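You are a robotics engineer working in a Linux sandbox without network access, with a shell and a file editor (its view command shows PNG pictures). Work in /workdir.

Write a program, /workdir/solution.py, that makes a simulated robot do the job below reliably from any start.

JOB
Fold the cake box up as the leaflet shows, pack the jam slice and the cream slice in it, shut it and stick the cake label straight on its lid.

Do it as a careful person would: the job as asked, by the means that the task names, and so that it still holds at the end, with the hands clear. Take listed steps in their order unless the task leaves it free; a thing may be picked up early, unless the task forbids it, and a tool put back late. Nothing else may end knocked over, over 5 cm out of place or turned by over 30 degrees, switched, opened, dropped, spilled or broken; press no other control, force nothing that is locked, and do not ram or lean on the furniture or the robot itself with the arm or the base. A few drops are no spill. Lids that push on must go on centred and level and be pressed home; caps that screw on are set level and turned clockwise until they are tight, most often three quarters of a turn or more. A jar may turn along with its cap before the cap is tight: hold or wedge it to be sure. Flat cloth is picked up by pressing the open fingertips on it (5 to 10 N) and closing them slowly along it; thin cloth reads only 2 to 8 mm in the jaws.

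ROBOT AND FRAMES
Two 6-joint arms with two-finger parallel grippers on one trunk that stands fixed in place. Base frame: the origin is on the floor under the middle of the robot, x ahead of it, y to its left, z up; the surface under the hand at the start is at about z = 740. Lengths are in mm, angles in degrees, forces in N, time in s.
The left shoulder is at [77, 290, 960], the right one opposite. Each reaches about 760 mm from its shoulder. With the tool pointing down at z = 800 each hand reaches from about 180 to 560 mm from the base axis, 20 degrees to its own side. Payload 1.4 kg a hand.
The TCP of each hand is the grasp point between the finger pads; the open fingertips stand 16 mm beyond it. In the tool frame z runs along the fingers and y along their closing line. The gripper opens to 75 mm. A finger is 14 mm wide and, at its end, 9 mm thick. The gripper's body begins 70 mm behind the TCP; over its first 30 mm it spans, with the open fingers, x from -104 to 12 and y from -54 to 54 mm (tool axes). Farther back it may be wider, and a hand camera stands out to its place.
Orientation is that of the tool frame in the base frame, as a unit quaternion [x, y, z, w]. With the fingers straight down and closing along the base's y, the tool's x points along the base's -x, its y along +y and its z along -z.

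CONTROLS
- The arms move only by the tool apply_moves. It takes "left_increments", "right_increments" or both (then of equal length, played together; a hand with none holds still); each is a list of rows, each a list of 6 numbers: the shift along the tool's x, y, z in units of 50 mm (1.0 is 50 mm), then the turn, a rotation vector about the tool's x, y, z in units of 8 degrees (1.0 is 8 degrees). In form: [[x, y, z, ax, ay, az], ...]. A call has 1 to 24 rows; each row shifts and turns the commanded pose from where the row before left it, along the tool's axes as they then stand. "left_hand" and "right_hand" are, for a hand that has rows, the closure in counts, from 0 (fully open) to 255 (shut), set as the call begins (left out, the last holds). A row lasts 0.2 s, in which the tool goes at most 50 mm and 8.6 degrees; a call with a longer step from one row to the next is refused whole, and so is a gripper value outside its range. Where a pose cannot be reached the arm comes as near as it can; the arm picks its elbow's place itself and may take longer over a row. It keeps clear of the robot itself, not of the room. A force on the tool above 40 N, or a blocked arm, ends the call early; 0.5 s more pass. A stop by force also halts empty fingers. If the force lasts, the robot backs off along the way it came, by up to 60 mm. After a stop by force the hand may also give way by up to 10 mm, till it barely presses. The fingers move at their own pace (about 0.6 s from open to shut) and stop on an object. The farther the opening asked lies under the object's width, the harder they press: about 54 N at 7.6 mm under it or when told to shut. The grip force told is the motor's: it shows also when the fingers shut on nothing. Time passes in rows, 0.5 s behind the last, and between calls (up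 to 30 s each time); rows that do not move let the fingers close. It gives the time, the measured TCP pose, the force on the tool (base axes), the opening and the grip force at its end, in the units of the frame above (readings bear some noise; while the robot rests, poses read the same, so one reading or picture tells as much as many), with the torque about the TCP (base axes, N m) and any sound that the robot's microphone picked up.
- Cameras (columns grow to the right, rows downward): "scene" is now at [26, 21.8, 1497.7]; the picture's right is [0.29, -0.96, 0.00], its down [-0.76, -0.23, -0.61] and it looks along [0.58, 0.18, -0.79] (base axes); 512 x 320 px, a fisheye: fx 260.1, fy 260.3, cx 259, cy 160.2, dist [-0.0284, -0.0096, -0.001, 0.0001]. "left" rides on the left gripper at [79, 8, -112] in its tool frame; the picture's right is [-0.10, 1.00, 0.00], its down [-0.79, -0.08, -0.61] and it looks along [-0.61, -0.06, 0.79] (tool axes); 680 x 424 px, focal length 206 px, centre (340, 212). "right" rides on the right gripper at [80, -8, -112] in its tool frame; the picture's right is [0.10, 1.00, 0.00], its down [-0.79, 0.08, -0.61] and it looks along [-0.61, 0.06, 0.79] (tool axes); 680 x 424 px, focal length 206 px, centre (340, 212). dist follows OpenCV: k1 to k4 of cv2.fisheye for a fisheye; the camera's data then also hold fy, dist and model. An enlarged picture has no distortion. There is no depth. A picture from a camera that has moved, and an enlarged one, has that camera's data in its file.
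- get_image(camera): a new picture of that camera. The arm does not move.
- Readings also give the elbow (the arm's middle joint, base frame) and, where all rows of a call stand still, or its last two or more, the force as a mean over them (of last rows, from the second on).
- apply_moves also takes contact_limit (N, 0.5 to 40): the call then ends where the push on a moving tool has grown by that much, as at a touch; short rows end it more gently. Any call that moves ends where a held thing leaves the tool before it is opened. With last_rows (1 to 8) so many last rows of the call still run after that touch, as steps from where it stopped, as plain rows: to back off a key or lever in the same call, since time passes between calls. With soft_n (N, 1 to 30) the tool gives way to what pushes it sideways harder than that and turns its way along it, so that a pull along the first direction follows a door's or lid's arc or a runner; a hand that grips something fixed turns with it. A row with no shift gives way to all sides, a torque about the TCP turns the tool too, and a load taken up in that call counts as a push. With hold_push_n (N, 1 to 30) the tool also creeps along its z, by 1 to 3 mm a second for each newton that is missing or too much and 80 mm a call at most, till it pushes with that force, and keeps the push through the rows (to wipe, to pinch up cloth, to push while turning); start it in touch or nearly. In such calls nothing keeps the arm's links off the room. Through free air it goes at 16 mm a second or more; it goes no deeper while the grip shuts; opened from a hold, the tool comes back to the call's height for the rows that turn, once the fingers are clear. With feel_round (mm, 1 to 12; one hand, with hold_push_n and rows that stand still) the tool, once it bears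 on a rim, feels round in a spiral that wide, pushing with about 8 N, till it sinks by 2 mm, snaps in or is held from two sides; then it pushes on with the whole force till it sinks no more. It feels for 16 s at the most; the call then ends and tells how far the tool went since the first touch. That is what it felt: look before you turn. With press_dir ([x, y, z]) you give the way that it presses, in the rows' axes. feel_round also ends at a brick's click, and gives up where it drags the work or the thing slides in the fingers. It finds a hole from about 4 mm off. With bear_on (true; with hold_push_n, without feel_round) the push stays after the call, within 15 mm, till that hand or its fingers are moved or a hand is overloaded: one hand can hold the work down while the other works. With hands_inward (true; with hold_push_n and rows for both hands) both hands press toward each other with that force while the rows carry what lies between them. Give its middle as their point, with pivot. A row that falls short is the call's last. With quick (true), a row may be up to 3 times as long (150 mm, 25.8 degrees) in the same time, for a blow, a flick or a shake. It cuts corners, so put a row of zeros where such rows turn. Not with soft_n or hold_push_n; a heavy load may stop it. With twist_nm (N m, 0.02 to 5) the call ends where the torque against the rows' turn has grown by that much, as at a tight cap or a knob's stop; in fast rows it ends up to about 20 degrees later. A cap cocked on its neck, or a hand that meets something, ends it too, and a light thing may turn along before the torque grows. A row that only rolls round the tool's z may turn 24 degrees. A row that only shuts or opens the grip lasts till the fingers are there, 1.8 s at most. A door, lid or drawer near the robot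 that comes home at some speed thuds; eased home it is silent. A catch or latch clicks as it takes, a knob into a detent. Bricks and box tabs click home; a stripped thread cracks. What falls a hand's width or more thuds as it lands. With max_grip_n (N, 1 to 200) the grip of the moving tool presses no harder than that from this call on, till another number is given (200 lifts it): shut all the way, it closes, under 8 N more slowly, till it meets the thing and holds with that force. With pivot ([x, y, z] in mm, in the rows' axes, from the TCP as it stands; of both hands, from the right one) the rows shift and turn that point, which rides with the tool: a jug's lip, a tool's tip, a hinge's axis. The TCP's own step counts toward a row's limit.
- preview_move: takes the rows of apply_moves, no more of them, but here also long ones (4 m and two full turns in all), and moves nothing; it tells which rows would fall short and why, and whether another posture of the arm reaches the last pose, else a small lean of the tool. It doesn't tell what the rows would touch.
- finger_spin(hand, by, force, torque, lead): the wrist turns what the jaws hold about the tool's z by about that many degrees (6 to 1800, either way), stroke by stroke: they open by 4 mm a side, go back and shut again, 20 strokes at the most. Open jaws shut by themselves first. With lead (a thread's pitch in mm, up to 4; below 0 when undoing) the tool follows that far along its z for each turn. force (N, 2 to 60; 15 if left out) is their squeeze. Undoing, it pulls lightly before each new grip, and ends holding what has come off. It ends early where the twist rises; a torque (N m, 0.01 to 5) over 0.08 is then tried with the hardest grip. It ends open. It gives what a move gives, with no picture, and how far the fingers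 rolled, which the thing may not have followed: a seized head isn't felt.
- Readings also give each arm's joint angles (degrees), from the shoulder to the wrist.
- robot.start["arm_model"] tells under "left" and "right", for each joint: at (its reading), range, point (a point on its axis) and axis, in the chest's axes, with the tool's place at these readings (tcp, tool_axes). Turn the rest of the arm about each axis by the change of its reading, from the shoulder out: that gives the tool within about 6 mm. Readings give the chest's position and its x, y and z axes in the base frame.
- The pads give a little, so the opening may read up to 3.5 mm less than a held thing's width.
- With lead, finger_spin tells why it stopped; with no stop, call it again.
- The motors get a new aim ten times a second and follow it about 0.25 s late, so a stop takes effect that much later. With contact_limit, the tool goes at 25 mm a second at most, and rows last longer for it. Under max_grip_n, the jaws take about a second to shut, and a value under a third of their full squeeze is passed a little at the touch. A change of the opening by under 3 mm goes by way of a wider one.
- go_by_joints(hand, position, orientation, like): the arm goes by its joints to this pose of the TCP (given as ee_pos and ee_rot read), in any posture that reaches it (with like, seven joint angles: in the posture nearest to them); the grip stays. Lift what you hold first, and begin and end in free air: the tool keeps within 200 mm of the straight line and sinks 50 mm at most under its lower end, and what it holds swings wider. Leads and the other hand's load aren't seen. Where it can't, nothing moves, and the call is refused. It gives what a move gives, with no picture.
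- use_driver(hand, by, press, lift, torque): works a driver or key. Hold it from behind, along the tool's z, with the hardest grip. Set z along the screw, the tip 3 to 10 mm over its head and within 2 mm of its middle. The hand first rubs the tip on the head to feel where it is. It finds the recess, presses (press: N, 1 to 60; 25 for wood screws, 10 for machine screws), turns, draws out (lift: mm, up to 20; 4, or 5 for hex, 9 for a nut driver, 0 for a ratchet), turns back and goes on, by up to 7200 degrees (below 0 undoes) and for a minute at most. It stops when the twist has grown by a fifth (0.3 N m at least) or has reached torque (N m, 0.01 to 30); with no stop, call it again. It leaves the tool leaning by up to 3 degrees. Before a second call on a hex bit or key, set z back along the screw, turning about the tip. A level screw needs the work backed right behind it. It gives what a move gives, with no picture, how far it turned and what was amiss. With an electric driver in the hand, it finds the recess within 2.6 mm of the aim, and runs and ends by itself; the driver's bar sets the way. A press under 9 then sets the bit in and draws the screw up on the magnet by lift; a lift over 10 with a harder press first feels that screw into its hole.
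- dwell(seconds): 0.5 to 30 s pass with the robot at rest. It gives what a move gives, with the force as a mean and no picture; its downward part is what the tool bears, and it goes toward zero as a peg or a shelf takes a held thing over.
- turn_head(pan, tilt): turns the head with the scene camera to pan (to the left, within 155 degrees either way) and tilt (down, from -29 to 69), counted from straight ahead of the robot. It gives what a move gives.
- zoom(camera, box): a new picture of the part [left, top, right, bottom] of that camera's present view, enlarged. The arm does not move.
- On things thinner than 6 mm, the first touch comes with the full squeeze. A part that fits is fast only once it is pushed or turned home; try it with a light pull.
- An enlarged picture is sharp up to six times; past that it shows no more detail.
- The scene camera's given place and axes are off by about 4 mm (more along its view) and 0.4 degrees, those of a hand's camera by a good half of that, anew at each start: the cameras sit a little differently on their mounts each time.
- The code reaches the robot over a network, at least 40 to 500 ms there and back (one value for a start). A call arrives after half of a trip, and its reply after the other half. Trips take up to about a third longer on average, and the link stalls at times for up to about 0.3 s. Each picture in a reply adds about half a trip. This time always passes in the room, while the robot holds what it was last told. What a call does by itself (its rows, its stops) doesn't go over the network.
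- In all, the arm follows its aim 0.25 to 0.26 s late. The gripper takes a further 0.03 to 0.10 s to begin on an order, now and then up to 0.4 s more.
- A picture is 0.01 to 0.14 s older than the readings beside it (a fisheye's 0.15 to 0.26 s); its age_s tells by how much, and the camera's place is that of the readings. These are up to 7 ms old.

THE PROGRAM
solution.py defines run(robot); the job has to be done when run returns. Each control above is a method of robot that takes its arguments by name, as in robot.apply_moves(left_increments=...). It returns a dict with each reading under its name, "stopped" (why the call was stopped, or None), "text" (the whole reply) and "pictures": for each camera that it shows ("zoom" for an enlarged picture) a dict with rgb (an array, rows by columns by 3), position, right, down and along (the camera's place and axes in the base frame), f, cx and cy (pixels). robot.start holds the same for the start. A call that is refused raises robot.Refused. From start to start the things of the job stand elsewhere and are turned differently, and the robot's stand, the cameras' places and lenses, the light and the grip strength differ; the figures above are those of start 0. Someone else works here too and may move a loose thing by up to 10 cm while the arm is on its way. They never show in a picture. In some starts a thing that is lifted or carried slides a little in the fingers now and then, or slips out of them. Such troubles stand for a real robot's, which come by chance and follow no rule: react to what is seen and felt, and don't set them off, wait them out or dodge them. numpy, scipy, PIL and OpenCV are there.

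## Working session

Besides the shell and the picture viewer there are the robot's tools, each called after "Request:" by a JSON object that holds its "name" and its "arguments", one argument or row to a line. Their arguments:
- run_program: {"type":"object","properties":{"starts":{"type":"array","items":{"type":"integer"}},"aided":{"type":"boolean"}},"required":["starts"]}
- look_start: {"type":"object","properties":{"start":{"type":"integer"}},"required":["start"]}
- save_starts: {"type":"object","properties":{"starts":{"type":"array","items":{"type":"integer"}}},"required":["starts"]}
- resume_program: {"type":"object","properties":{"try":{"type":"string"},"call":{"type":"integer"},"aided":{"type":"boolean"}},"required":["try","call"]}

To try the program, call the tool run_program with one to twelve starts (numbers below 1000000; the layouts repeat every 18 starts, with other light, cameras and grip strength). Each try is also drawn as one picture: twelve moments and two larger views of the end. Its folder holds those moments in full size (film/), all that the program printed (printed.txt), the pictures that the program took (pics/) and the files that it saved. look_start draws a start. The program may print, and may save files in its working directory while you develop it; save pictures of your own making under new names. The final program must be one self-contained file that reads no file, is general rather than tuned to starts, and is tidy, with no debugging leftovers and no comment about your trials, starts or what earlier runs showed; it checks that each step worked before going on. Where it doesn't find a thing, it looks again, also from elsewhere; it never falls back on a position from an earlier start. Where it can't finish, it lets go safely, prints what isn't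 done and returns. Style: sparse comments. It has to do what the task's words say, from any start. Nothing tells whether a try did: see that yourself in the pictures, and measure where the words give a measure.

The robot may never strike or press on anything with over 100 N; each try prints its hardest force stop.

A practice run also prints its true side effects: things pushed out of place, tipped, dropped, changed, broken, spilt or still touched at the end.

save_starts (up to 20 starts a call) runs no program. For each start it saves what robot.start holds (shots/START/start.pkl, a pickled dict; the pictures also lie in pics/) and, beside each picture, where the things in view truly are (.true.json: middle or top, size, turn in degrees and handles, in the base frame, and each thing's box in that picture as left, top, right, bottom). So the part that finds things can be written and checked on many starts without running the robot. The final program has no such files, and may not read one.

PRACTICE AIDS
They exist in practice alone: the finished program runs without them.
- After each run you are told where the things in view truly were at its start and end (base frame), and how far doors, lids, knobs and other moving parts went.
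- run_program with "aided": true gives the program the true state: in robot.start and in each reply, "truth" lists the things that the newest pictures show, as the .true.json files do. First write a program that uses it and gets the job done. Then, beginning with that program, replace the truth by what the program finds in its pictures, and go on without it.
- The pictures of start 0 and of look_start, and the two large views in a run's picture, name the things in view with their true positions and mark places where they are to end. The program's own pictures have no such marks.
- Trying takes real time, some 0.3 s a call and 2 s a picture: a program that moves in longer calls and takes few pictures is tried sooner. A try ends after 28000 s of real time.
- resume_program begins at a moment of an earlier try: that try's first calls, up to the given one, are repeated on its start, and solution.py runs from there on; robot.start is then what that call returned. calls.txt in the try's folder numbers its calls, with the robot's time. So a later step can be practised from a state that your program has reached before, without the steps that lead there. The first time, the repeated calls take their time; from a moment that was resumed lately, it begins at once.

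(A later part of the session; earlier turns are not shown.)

```bash
cd /workdir; cat dev/f1.py
```

```text
'# ---- the card'
def mirror(half): return half+[(-u,v) for u,v in half[::-1]]
def panel_table():
    """Each panel's parent, a point on its hinge, the way it lies from there, and its outline."""
    notch=[(10.5*sind(a),-98+10.5*cosd(a)) for a in(0,45,90)]
    corner=[(51.3+22*cosd(a),212.1+22*sind(a)) for a in(0,30,60,90)]
    ear=[(83.3,48.6),(121,48.6),(125.2,53),(125.2,81),(100,95.5),(83.3,97)]
    wing=[(77.3,100.5),(84,101.6),(90.7,104.1),(100.7,111.6),(121.4,138.3),(121.4,167.8),(77.3,182.6)]
    table={'base':(None,None,None,mirror([(85.6,-46),(85.6,46)])),
       'fw':('base',(0,-46),(0,-1),mirror(notch+[(83.3,-98),(83.3,-46)])),
       'bw':('base',(0,46),(0,1),mirror([(83.3,46),(83.3,98)])),
       'l':('bw',(0,98),(0,1),mirror([(77.3,98),(77.3,187.6)])),
       'tf':('l',(0,187.6),(0,1),mirror([(73.3,187.6)]+corner))}
    for n,s in(('r',1),('l',-1)):
        side=(('fe','fw',83.3,[(u,-v) for u,v in ear]),('be','bw',83.3,ear),('lw','l',77.3,wing),
                ('ow','base',85.6,[(85.6,-47),(137.9,-47),(137.9,47),(85.6,47)]),
                ('wt',n+'ow',137.9,[(137.9,-44.2),(142.6,-44),(142.6,44),(137.9,44.2)]),
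                ('iw',n+'wt',142.6,[(142.6,-44),(193.3,-41.2),(193.3,41.2),(142.6,44)]))
        for name,parent,hinge,outline in side: table[n+name]=(parent,(s*hinge,0),(s,0),[(s*u,v) for u,v in outline])
    return table
PANELS=panel_table(); NAMES=list(PANELS); HINGES=NAMES[1:]
def fold(A):
    """Turn and shift of every panel in the box's frame, for the hinge angles A."""
    F={'base':(np.eye(3),Z*.75)}
    for name in HINGES:
        parent,at,out,_=PANELS[name]; R,t=F[parent]; Q=expm(V(out[1],-out[0],0)*A.get(name,0)); hinge=V(*at,0); F[name]=(R@Q,t+R@(hinge-Q@hinge))
    return F
def corners(A): return [V(*PANELS[n][3])@R[:,:2].T+t for n,(R,t) in fold(A).items()]
def panel_map():
    img=np.full((700,820),-1,np.int16)
    for k,panel in enumerate(PANELS.values()): cv2.fillPoly(img,[np.round((V(*panel[3])*2+(409.5,209.5))*16).astype(np.int32)],k,cv2.LINE_8,4)
    return img
PANEL_MAP=panel_map()
def panel_at(P): return PANEL_MAP[np.clip(P[...,1]*2+210,0,699).astype(int),np.clip(P[...,0]*2+410,0,819).astype(int)]
def edge_points(step):
    """Points on the panels' edges in the flat blank, their outward normals, and their panels."""
    rows=[]
    for k,panel in enumerate(PANELS.values()):
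        outline=V(*panel[3]); after=np.roll(outline,-1,0); turn=np.sign((outline[:,0]*after[:,1]-outline[:,1]*after[:,0]).sum())
        for a,d in zip(outline,after-outline):
            n=int(norm(d)/step)
            for t in(np.arange(n)+.5)/max(n,1):
                out=V(d[1],-d[0])*turn/norm(d); beyond=panel_at(a+d*t+out)
                if beyond<0 or PANELS[NAMES[beyond]][0]!=NAMES[k]: rows.append((*(a+d*t),0,*out,0,k))
    rows=V(*rows)
    return rows[:,:3],rows[:,3:6],rows[:,6].astype(int)
def hangs_on(name,hinge): return name is not None and(name==hinge or hangs_on(PANELS[name][0],hinge))
def rides(hinge):
    """Which edge points move when this hinge turns."""
    _,at,out,_=PANELS[hinge]; on_axis=(EDGE_PANEL==NAMES.index(hinge))&(abs((EDGE_AT[:,:2]-at)@out)<.1)
    return np.array([hangs_on(n,hinge) for n in NAMES])[EDGE_PANEL]&~on_axis
EDGE_AT,EDGE_OUT,EDGE_PANEL=edge_points(4); RIDES={n:rides(n) for n in HINGES}; ON_RIM=panel_at(EDGE_AT+EDGE_OUT*6)<0
'# ---- pictures'
def camera_pose(c): return V(*c['position']),np.column_stack([c['right'],c['down'],c['along']])
def with_pose(c,p,R): return dict(c,position=p,right=R[:,0],down=R[:,1],along=R[:,2])
def project(c,P):
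    d=P-c['position']; x,y,z=d@c['right'],d@c['down'],d@c['along']
    if c.get('model')=='fisheye':
        r=np.hypot(x,y)+1e-9; t=np.arctan2(r,z); k=c['dist']; bent=t*(1+k[0]*t**2+k[1]*t**4+k[2]*t**6+k[3]*t**8)
        return np.stack([c['cx']+c['f']*bent*x/r,c['cy']+c['fy']*bent*y/r],-1)
    return np.stack([c['cx']+c['f']*x/z,c['cy']+c['f']*y/z],-1)
def in_view(c,P,margin=0):
    uv=project(c,P)
    return (uv>margin).all(-1)&(uv<V(*c['rgb'].shape[1::-1])-margin).all(-1)&((P-c['position'])@c['along']>15)
def sample(img,uv):
    uv=(uv-.5).astype(np.float32)
    return cv2.remap(img,uv[...,0],uv[...,1],cv2.INTER_LINEAR,borderMode=cv2.BORDER_REPLICATE)
def tones(rgb):
    """Brightness, redness and blueness, on a log scale."""
    L=np.log(rgb.astype(np.float32)+8)
    return np.stack([L[...,1],L[...,0]-L[...,1],L[...,2]-L[...,1]],-1)
def plan_view(c,centre,z,half,mm):
    """The picture's tones laid on the level z: columns along x, rows along y."""
    g=np.arange(-half,half+mm/2,mm); P=np.stack(np.broadcast_arrays(centre[0]+g,centre[1]+g[:,None],z),-1); blur=mm*c['f']/norm(V(*centre[:2],z)-c['position'])/2.5
    return tones(sample(cv2.GaussianBlur(c['rgb'],(0,0),max(blur,.3)),project(c,P)))*in_view(c,P)[...,None],P
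def peak(s): return float(np.clip((s[0]-s[2])/min(2*(s[0]-2*s[1]+s[2]),-1e-9),-.5,.5))
def match(img,pattern,yaws,mm,floor):
    """Best score, offset from the image's middle, and turn of the pattern."""
    n=len(img); mid=(n-1)/2; found=[]
    '# a layer of fixed grain keeps bare places from scoring'
    grain=(np.indices((n,n)).sum(0)%2*2-1).astype(np.float32)*floor; pattern=np.dstack([pattern,np.zeros(pattern.shape[:2])]).astype(np.float32)
    for yaw in yaws:
        turned=cv2.warpAffine(img,cv2.getRotationMatrix2D((mid,mid),float(yaw),1),(n,n),borderMode=cv2.BORDER_REPLICATE)
        S=cv2.matchTemplate(np.dstack([turned,grain]),pattern,cv2.TM_CCOEFF_NORMED); inner=S[1:-1,1:-1]; j,i=np.unravel_index(inner.argmax(),inner.shape); S=S[j:j+3,i:i+3]
        at=V(i+1+peak(S[1]),j+1+peak(S[:,1]))+(V(*pattern.shape[1::-1])-1)/2-mid
        found.append((float(S[1,1]),rot(Z,yaw)@V(*at*mm,0),float(yaw)))
    k=int(np.argmax([f[0] for f in found])); score,at,yaw=found[k]
    if 0<k<len(found)-1: yaw+=peak([f[0] for f in found[k-1:k+2]])*(yaws[1]-yaws[0])
    return score,at,yaw
def top_view(name,mm):
    """A slice or the label from above, as brightness and redness."""
    fine=4; nx,ny=(int(size/mm) for size in((56,78) if name==LABEL else(68,40)))
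    x,y=np.meshgrid(*[(np.arange(n*fine)+.5-n*fine/2)*mm/fine for n in(nx,ny)]); img=np.full((*x.shape,3),(228,220,205),np.uint8)
    if name=='jam slice': img[np.hypot(abs(abs(x)-10.5)-10.5,y)>7]=(165,22,35)
    elif name=='cream slice':
        for half,tall,colour in((14,33,(200,65,60)),(6.5,23,(222,165,150))): img[(np.hypot((abs(x)-16)/half,np.maximum(y+16,0)/tall)<1)&(y>-16)]=colour
    else:
        img[(abs(x)<17)&(y<7)&(y>-25)]=(195,180,170); img[np.hypot(x/7,(y-20)/8)<1]=(185,45,40); img[(abs(x)>24)|(abs(y)>35)]=(70,70,70)
    return tones(cv2.GaussianBlur(cv2.resize(img,(nx,ny),interpolation=cv2.INTER_AREA),(0,0),.7))[...,:2]
def find(c,name,near,reach,yaw=None):
    """Score, place and turn of a slice or the label within reach of near, at its height."""
    yaws=np.arange(-180,0 if name=='jam slice' else 180,10.) if yaw is None else yaw+np.arange(-30,31,10.)
    for mm,half in((2.5,reach),(1.,8)):
        score,at,yaw=match(plan_view(c,near,near[2],half+50,mm)[0][...,:2].copy(),top_view(name,mm),yaws,mm,.2); near=near+at; yaws=yaw+np.arange(-8,9,2.)
    return score,near,yaw
def silhouette(A,eye,mm):
    """The box with the hinge angles A as it covers the table, seen from eye (box frame)."""
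    n=int(256/mm)*2+1; img=np.zeros((n,n),np.uint8)
    for P in corners(A):
        P=eye+(P-eye)*(eye[2]/(eye[2]-P[:,2:])); cv2.fillPoly(img,[np.round((P[:,:2]/mm+n//2)*16).astype(np.int32)],255,cv2.LINE_AA,4)
    return img.astype(np.float32)/255
def find_box(c,near,reach,A,yaws):
    """Score, rough place and turn of the box, from its pink outline."""
    mm=5; level=np.percentile(plan_view(c,(480,0),TABLE,250,10)[0][...,1],20); red=plan_view(c,near,TABLE,reach+260,mm)[0][...,1]-level
    shape=silhouette(A,(c['position']-near)@rot(Z,np.mean(yaws)),mm); score,at,yaw=match(np.clip(np.minimum(red-.12,.9-red)/.15,0,1),shape,yaws,mm,.05)
    return score,near+at,yaw
def step_at(profile,width): return int(np.convolve(profile,np.r_[np.ones(width),-np.ones(width)],'valid').argmax())+width
def find_table(c,O,B):
    """The table's front edge, the leaflet's foot and the wall on the left."""
    mm=4; view,P=plan_view(c,(500,200),TABLE,520,mm); x,y=P[0,:,0],P[:,0,1]; flat=np.pad(silhouette({},V(0,0,1e3),mm),30); on_blank=((P-O)@B)[...,:2]/mm+len(flat)/2
    card,around=(sample(cv2.dilate(flat,np.ones((r,r))),on_blank)>.3 for r in(7,21)); d=view-np.median(view[around&~card&(P[...,0]>O[0]-60)],0)
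    bare=np.exp(-((d[...,1]/.07)**2+(d[...,2]/.07)**2+(np.minimum(d[...,0]+.5,0)/.3)**2))
    known=~card&(d[...,1]<.25)&(abs(y)<300)[:,None]; rows=(bare*known).sum(0)/(known.sum(0)+1); edge=x[step_at(rows[x<400],8)]
    far=(x>edge+300)&(x<edge+590); sheet=(cv2.blur(bare,(3,3))<.5)&(d[...,0]>.15)&(d[...,1]<.25)&~card
    wide=cv2.morphologyEx(sheet.astype(np.uint8),cv2.MORPH_OPEN,np.ones((23,3),np.uint8))[abs(y)<300][:,far].any(0)
    foot=x[far][wide.argmax()]-8 if wide.any() else edge+590
    columns=bare[:,(x>edge+350)&(x<edge+560)].mean(1)
    return dict(edge=float(edge),foot=float(foot),wall=float(y[y>330][step_at(-columns[y>330],8)]))
'# ---- calibration on the flat blank'
def pink_level(c,O,B):
    P=O+EDGE_AT[ON_RIM]@B.T*.7; uv=project(c,P[in_view(c,P)])
    return float(np.percentile(tones(sample(c['rgb'],uv[None]))[0,:,1],65)) if len(uv) else .35
def pink_edges(c,uv,n,reach,pink):
    """Where the card ends along the normals n through the pixels uv, and whether it does."""
    s=np.arange(-reach-4,reach+4.01,.5); rgb=sample(c['rgb'],uv[:,None]+n[:,None]*s[:,None]).astype(np.float32); red=tones(rgb)[...,1]-pink
    D=rgb[...,0]-np.exp(pink-.35)*rgb[...,1]; fall=(D[:,:-4]-D[:,4:])[:,6:-6]/(rgb.sum(-1)+30)[:,:-16]
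    fall*=(red[:,:-16]>-.14)&(red[:,:-16]<.3)&(red[:,16:]<-.18)
    k=np.clip(fall.argmax(1),1,fall.shape[1]-2); before,best,after=(fall[np.arange(len(k)),k+d] for d in(-1,0,1))
    E=uv+n*(s[8:-8][k]+np.clip(.25*(before-after)/np.minimum(before-2*best+after,-1e-6),-.5,.5))[:,None]
    return E,(best>.02)&(E>5).all(1)&(E<V(*c['rgb'].shape[1::-1])-5).all(1)
def finger_mask(c):
    dark=(c['rgb'].astype(int).sum(-1)<170).astype(np.float32); dark[:170]=dark[:,:165]=dark[:,515:]=0
    return cv2.dilate(dark,np.ones((7,7)))
def fit_camera(c,O,B,stiff,mask=None):
    """The camera's true place and axes from the blank's outline, and how many edge points agree."""
    p,R=camera_pose(c); P=O+(EDGE_AT[ON_RIM]+Z*1.5)@B.T; N=EDGE_OUT[ON_RIM]@B.T; pink=pink_level(c,O,B); x=np.zeros(6)
    def moved(x): return with_pose(c,p+x[:3],expm(x[3:]*.3)@R)
    def misfit(x): return ((project(moved(x),P)-E)*n).sum(1)[ok]
    for reach in(30,16,8,4,3):
        cam=moved(x); uv=project(cam,P); t=project(cam,P+np.cross(Z,N))-uv; n=np.c_[t[:,1],-t[:,0]]/np.hypot(*t.T)[:,None]
        n*=np.sign(((project(cam,P+N)-uv)*n).sum(1))[:,None]; E,ok=pink_edges(c,uv,n,reach,pink); ok&=(P-p)@c['along']>20
        if mask is not None: ok&=sample(mask,E[None])[0]<.5
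        for scale in(2,2,6,6,6,6):
            r=misfit(x); J=np.array([(misfit(x+e*.01)-r)/.01 for e in np.eye(6)]).T; w=1/(1+(r*scale/reach)**2)
            x=x-np.linalg.solve(J.T@(J*w[:,None])+np.diag(stiff**2),J.T@(w*r)+stiff**2*x)
    return (*camera_pose(moved(x)),int((abs(r)<1).sum()))
def bundle(shots,O):
    """The blank's shift and turn, then each arm's errors and its camera's mount."""
    spread=np.r_[6,6,.5,np.tile((.45,.15,.25,2.2,1.4,2.4,.6,.9,1.2,1.65,1.65,2.3,.1,.1,.3),2)]
    def misfit(x):
        out=[x/spread]; D=rot(Z,x[2])
        for h,q,at,axes,p,R in shots:
            e=x[3:18] if h=='left' else x[18:]; a,A=true_pose(h,q,e[:9]); cam=A@axes
            out+=[(O+V(*x[:2],0)+D@(p-O)-a-A@at-cam@e[9:12])/.5,logm(D@R@(cam@expm(e[12:])).T)/.1]
        return np.concatenate(out)
    fit=least_squares(misfit,np.zeros(33),loss='soft_l1',f_scale=3,x_scale=spread,ftol=1e-4)
    note('rms',np.sqrt((fit.fun**2).mean()).round(2),fit.x[:3],fit.x[3:18],fit.x[18:])
    return fit.x
def blank_shots(b,h):
    """Where the hand's camera truly is, in some postures over the blank."""
    s=-SIDE[h]; mid=b.O+b.B@V(0,30,0); x=np.clip(mid[0],330,min(450,b.table['foot']-190)); y=np.clip(mid[1],-60,60); shots=[]
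    for dx,dy,z,yaw,side,back in((-70,70,870,0,0,0),(-30,110,850,70,0,0),(-40,40,840,-35,30,0),(0,60,840,20,10,20),(-50,100,830,100,25,5)):
        R=rot(X,-s*side)@rot(Y,-back)@rot(Z,-s*yaw)@DOWN; p=V(max(x+dx,290),y+s*dy,z)
        for _ in range(12):
            q,short=ik(h,p,R)
            if short or q[3]>78: p+=unit(V(77,s*290,z)-p)*15
        b.go(h,(p,R),hold=1); c,at,axes=b.hand_view(h); p,R,agree=fit_camera(c,b.O,b.B,np.full(6,.1),finger_mask(c))
        note(h,agree,end=' ')
        if agree>70: shots.append((h,b.joints(h),at,axes,p,R))
    b.stow(h)
    if len(shots)<3: raise Upset('the hand camera does not see the blank')
    return shots
def calibrate(b):
    """Brings the head camera and both arms into one frame."""
    survey(b); focus=b.O+b.B@V(0,50,0); c=b.scene(focus,78); p,R,_=fit_camera(c,b.O,b.B,V(.1,.1,.3,1,1,.1)); p0,R0=camera_pose(c); Q=R0@R.T
    b.O=V(*(p0+Q@(b.O-p))[:2],TABLE); b.B=rot(Z,heading(Q@b.B)); b.pink=pink_level(c,b.O,b.B); b.sight=Sight(b,focus)
    shots=blank_shots(b,'right')+blank_shots(b,'left'); unmoved(b); x=bundle(shots,b.O)
    b.error={'left':x[3:12],'right':x[18:27]}; b.mount={'left':x[12:18],'right':x[27:]}; b.O=b.O+V(*x[:2],0); b.B=rot(Z,x[2])@b.B
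    p,R,_=fit_camera(c,b.O,b.B,V(.2,.2,.2,.7,.7,.7)); b.eye=(p-p0,R@R0.T)
    dev_frame(b)
def survey(b):
    b.stow(*HANDS)
    for pan in(0,20,-20):
        b.call('turn_head',pan=pan,tilt=62); c=b.scene(); score,O,yaw=find_box(c,V(400,-30,TABLE),200,{},np.arange(-180,180,6.))
        note('box',round(score,2),O,yaw)
        if score>.6: break
    else: raise Upset('the blank is not to be seen')
    b.O,b.B=O,rot(Z,yaw); b.table=find_table(c,b.O,b.B)
    note(b.table)
'# ---- keeping track of things'
HAND_BALLS=V((0,0,0,22),(0,0,-30,45),(0,0,-70,62),(-50,0,-100,68),(0,0,-120,70),(70,0,-112,42),(-44,0,-166,72),(-100,0,-166,55))
def arm_cover(b,c):
    """Where the arms may hide things in the picture."""
    img=np.zeros(c['rgb'].shape[:2],np.uint8)
    for h in HANDS:
        p,R,_,at=fk(h,b.joints(h)); balls=[(p+R@ball[:3],ball[3]) for ball in HAND_BALLS]+[(P,70) for j in(2,3,4) for P in np.linspace(at[j],at[j+1],8)]
        for P,r in balls: cv2.circle(img,np.clip(project(c,P),-9e3,9e3).astype(int).tolist(),int(r*c['f']/max((P-c['position'])@c['along'],50)),1,-1)
    return img>0
def slope(img): return np.stack([cv2.Sobel(img,-1,1,0),cv2.Sobel(img,-1,0,1)],-1)/8
def depths(R,t,eye,rays):
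    """Where each ray from eye meets the nearest panel, in lengths of that ray."""
    e=np.einsum('ki,kij->kj',eye-t,R)[:,None]; d=rays@R; at=-e[...,2]/(d[...,2]+1e-12)
    return np.where(panel_at(e+d*at[...,None])==np.arange(len(R))[:,None],at,np.inf).min(0)
class Sight:
    """An enlarged picture of the box, on which its edges can be laid."""
    def __init__(self,b,focus):
        self.focus=focus; self.c=b.scene(focus); T=tones(cv2.GaussianBlur(self.c['rgb'],(0,0),.8)); red=T[...,1]-b.pink
        self.pink=np.clip((red+.27)/.18,0,1); self.card=(self.pink>.7)&(red<.25); self.near=cv2.dilate(self.pink,np.ones((3,3)))
        self.hidden=cv2.dilate((arm_cover(b,self.c)&(self.pink<.5)).astype(np.float32),np.ones((5,5)))
        self.rim=slope(cv2.GaussianBlur(self.pink,(0,0),1))/.3; gx,gy=np.moveaxis(np.stack([slope(T[...,0]),slope(T[...,1])*1.5]),-1,0)
        self.lines=cv2.GaussianBlur(np.stack([gx*gx,2*gx*gy,gy*gy],-1).sum(0),(0,0),1.2)
    def edges(self,O,B,A,which=slice(None)):
        """The edge points in sight: their numbers, places, pixels and normals, and on which side the box ends."""
        c=self.c; R,t=(V(*x) for x in zip(*fold(A).values())); eye=(c['position']-O)@B; i=np.arange(len(EDGE_AT))[which]; k=EDGE_PANEL[i]
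        t=t+R[:,:,2]*np.sign(((eye-t)*R[:,:,2]).sum(1))[:,None]*.75; P=np.einsum('nij,nj->ni',R[k],EDGE_AT[i])+t[k]; along=np.einsum('nij,nj->ni',R[k],np.cross(Z,EDGE_OUT[i]))
        uv=project(c,O+P@B.T); d=project(c,O+(P+along)@B.T)-uv; size=np.hypot(*d.T); n=np.c_[d[:,1],-d[:,0]]/size[:,None]
        beside=n@V(c['right'],c['down'])@B*1.6*norm(eye)/c['f']; here,behind,ahead=depths(R,t,eye,np.vstack([P,P-beside,P+beside])-eye).reshape(3,-1)
        ok=(here>.997)&(size>.4*np.median(size))&in_view(c,O+P@B.T,3)&(sample(self.hidden,uv[None])[0]<.5)
        return i[ok],P[ok],uv[ok],n[ok],(np.isfinite(ahead)*1.-np.isfinite(behind))[ok]
    def strength(self,uv,n,side,offsets):
        """How much of an edge there is at these offsets along the normals."""
        if not len(uv): return np.zeros((0,len(offsets)))
        at=uv[:,None]+n[:,None]*offsets[:,None]; rim=(sample(self.rim,at)*n[:,None]).sum(-1)*side[:,None]
        line=np.sqrt(np.maximum((sample(self.lines,at)*np.c_[n[:,0]**2,n[:,0]*n[:,1],n[:,1]**2][:,None]).sum(-1),0))
        return np.where(side[:,None]!=0,np.clip(rim,0,1.2),.8*line/(line+.025)*sample(self.near,at))*(1-sample(self.hidden,at))
    def support(self,uv,n,side,reach):
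        offsets=np.arange(-reach,reach+.1)
        return (self.strength(uv,n,side,offsets)*np.exp(-.5*(offsets/reach)**2)).max(1,initial=0)-.3
    def scan(self,O,B,A,hinge,mean,spread):
        """The best angle for one hinge; edges that the rest of the box explains count for little."""
        taken=np.zeros_like(self.pink)
        for p in self.edges(O,B,A,~RIDES[hinge])[2].astype(int).tolist(): cv2.circle(taken,p,3,1,-1)
        def worth(a):
            uv,n,side=self.edges(O,B,{**A,hinge:a},RIDES[hinge])[2:]; u,v=uv.astype(int).T
            return np.minimum(self.support(uv,n,side,3),1-.85*taken[v,u]).sum()-.7*((a-mean)/spread)**2
        return max(np.clip(mean+np.arange(-2.5*spread,2.5*spread+1,3),-120,172),key=worth)
    def refine(self,O,B,A,prior,reaches):
        mean,spread=V(*[prior[n] for n in HINGES]).T; stiff=np.r_[.01,.01,.01,2/spread**2]
        for reach in reaches:
            i,P,uv,n,side=self.edges(O,B,A); offsets=np.arange(-reach-1,reach+1.1,.5); E=self.strength(uv,n,side,offsets)
            E*=np.pad((E[:,1:-1]>=E[:,2:])&(E[:,1:-1]>E[:,:-2]),((0,0),(1,1)))*np.exp(-.5*(offsets/reach)**2)
            r=offsets[E.argmax(1)]; weight=np.maximum(E.max(1,initial=0)-.15,0)*np.where(side!=0,1,.6); F=fold(A); moves=[X+0*P,Y+0*P,np.cross(Z,P)*np.radians(1)]
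            for hinge in HINGES:
                parent,at,out,_=PANELS[hinge]; R,t=F[parent]; moves.append(np.cross(R@V(out[1],-out[0],0),P-R@V(*at,0)-t)*np.radians(1)*RIDES[hinge][i,None])
            J=((project(self.c,O+(P+V(*moves))@B.T)-uv)*n).sum(-1).T; angles=V(*[A[hinge] for hinge in HINGES]); x=np.zeros(len(stiff))
            for scale in(1,.5,.3,.3):
                w=weight/(1+((r-J@x)/(reach*scale))**2); x=np.linalg.solve(J.T@(J*w[:,None])+np.diag(stiff),J.T@(w*r)-stiff*np.r_[0,0,0,angles-mean])
            O=O+B@V(*x[:2],0); B=B@rot(Z,x[2]); A=dict(zip(HINGES,angles+x[3:]))
        return O,B,A
    def fit(self,O,B,prior):
        """The share of the box's outline that fits, and its place, axes and hinge angles."""
        O,B,A=self.refine(O,B,{n:prior[n][0] for n in HINGES},prior,(12,8,5))
        for _ in range(2):
            for hinge in sorted(HINGES,key=lambda n:-prior[n][1]):
                if prior[hinge][1]>=6: A[hinge]=self.scan(O,B,A,hinge,*prior[hinge])
            O,B,A=self.refine(O,B,A,prior,(4,3,2))
        uv,n,side=self.edges(O,B,A)[2:]
        return (self.support(uv,n,side,2)[side!=0]>0).sum()/((side!=0).sum()+5),O,B,A
def look(b,*away):
    """Measures the box; gives a function from its frame to the robot's, and its axes u and v."""
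    def fit_at(O,B):
        sight=Sight(b,O+B@V(0,55,20))
        return (*sight.fit(O,B,b.prior),sight)
    b.aside(*away)
    if not b.seen:
        best=fit_at(b.O,b.B)
        for turn,enough in((0,.5 if b.exits else .78),(90,.6),(-90,.6),(180,.6)):
            if best[0]<enough and not(turn and b.exits):
                _,O,yaw=find_box(b.scene(),b.O,170,{n:p[0] for n,p in b.prior.items()},heading(b.B)+turn+np.arange(-48,49,6.)); best=max(best,fit_at(O,rot(Z,yaw)),key=lambda f:f[0])
        dev_look(b,best)
        if best[0]<.45: raise Upset('the box is not clear to see')
        _,b.O,b.B,b.A,b.sight=best; b.seen=True
    O,B=b.O,b.B
    return (lambda *p:O+B@V(*p)),*B.T[:2]
def confirm(b,*away,**least):
    """Checks that these hinges have been folded far enough."""
    look(b,*away)
    for hinge,angle in least.items():
        if b.A[hinge]<angle: raise Upset(f'hinge {hinge} stands at {b.A[hinge]:.0f} degrees')
        b.prior[hinge]=(b.A[hinge],min(b.prior[hinge][1],6))
def moved(b):
    """Whether there is card where there was none at the last look."""
    now=Sight(b,b.sight.focus); before=cv2.dilate(np.maximum(b.sight.pink,b.sight.hidden),np.ones((11,11)))>.3
    stray=cv2.morphologyEx((now.card&~before).astype(np.uint8),cv2.MORPH_OPEN,np.ones((5,5))).sum()
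    dev_stray(b,stray)
    return stray>700
def unmoved(b):
    if moved(b): raise Upset('the box has been moved')
def views_of(b,name):
    """Pictures to look for a thing in, with where to look and how far round."""
    h,near,reach=('right',V(440,-390,TABLE+75),190) if name==LABEL else('left',V(440,230,TABLE+27),260); b.stow(h)
    if name in b.things: yield b.scene(b.things[name][0],50),b.things[name][0],90
    yield b.scene(),near,reach
    for y in(near[1],near[1]/2):
        b.go(h,(V(340,y,980),DOWN),hold=1); c=b.hand_view(h)[0]; b.stow(h); yield c,near,reach
def locate(b,name):
    for c,near,reach in views_of(b,name):
        score,P,yaw=found=find(c,name,near,reach)
        if reach>90: score,P,yaw=max(find(b.scene(P,50),name,P,20),found,key=lambda f:f[0]-.2*(f is found))
        dev_found(b,name,score,P,yaw)
        if score>.6: b.things[name]=(P,yaw); return P,yaw
    raise Upset(f'the {name} is not to be seen')
def still_there(b,h,name):
    """Checks with the hand's camera that the thing under the fingers has not been moved."""
    P,yaw=b.things[name]; score,Q,turn=find(b.hand_view(h)[0],name,P,25,yaw); turn=(turn-yaw+90)%180-90
    note('  close',name,round(score,2),Q-P,round(turn,1))
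    if score<.3 or norm(Q-P)>8 or abs(turn)>10: raise Upset(f'the {name} has been moved')
```

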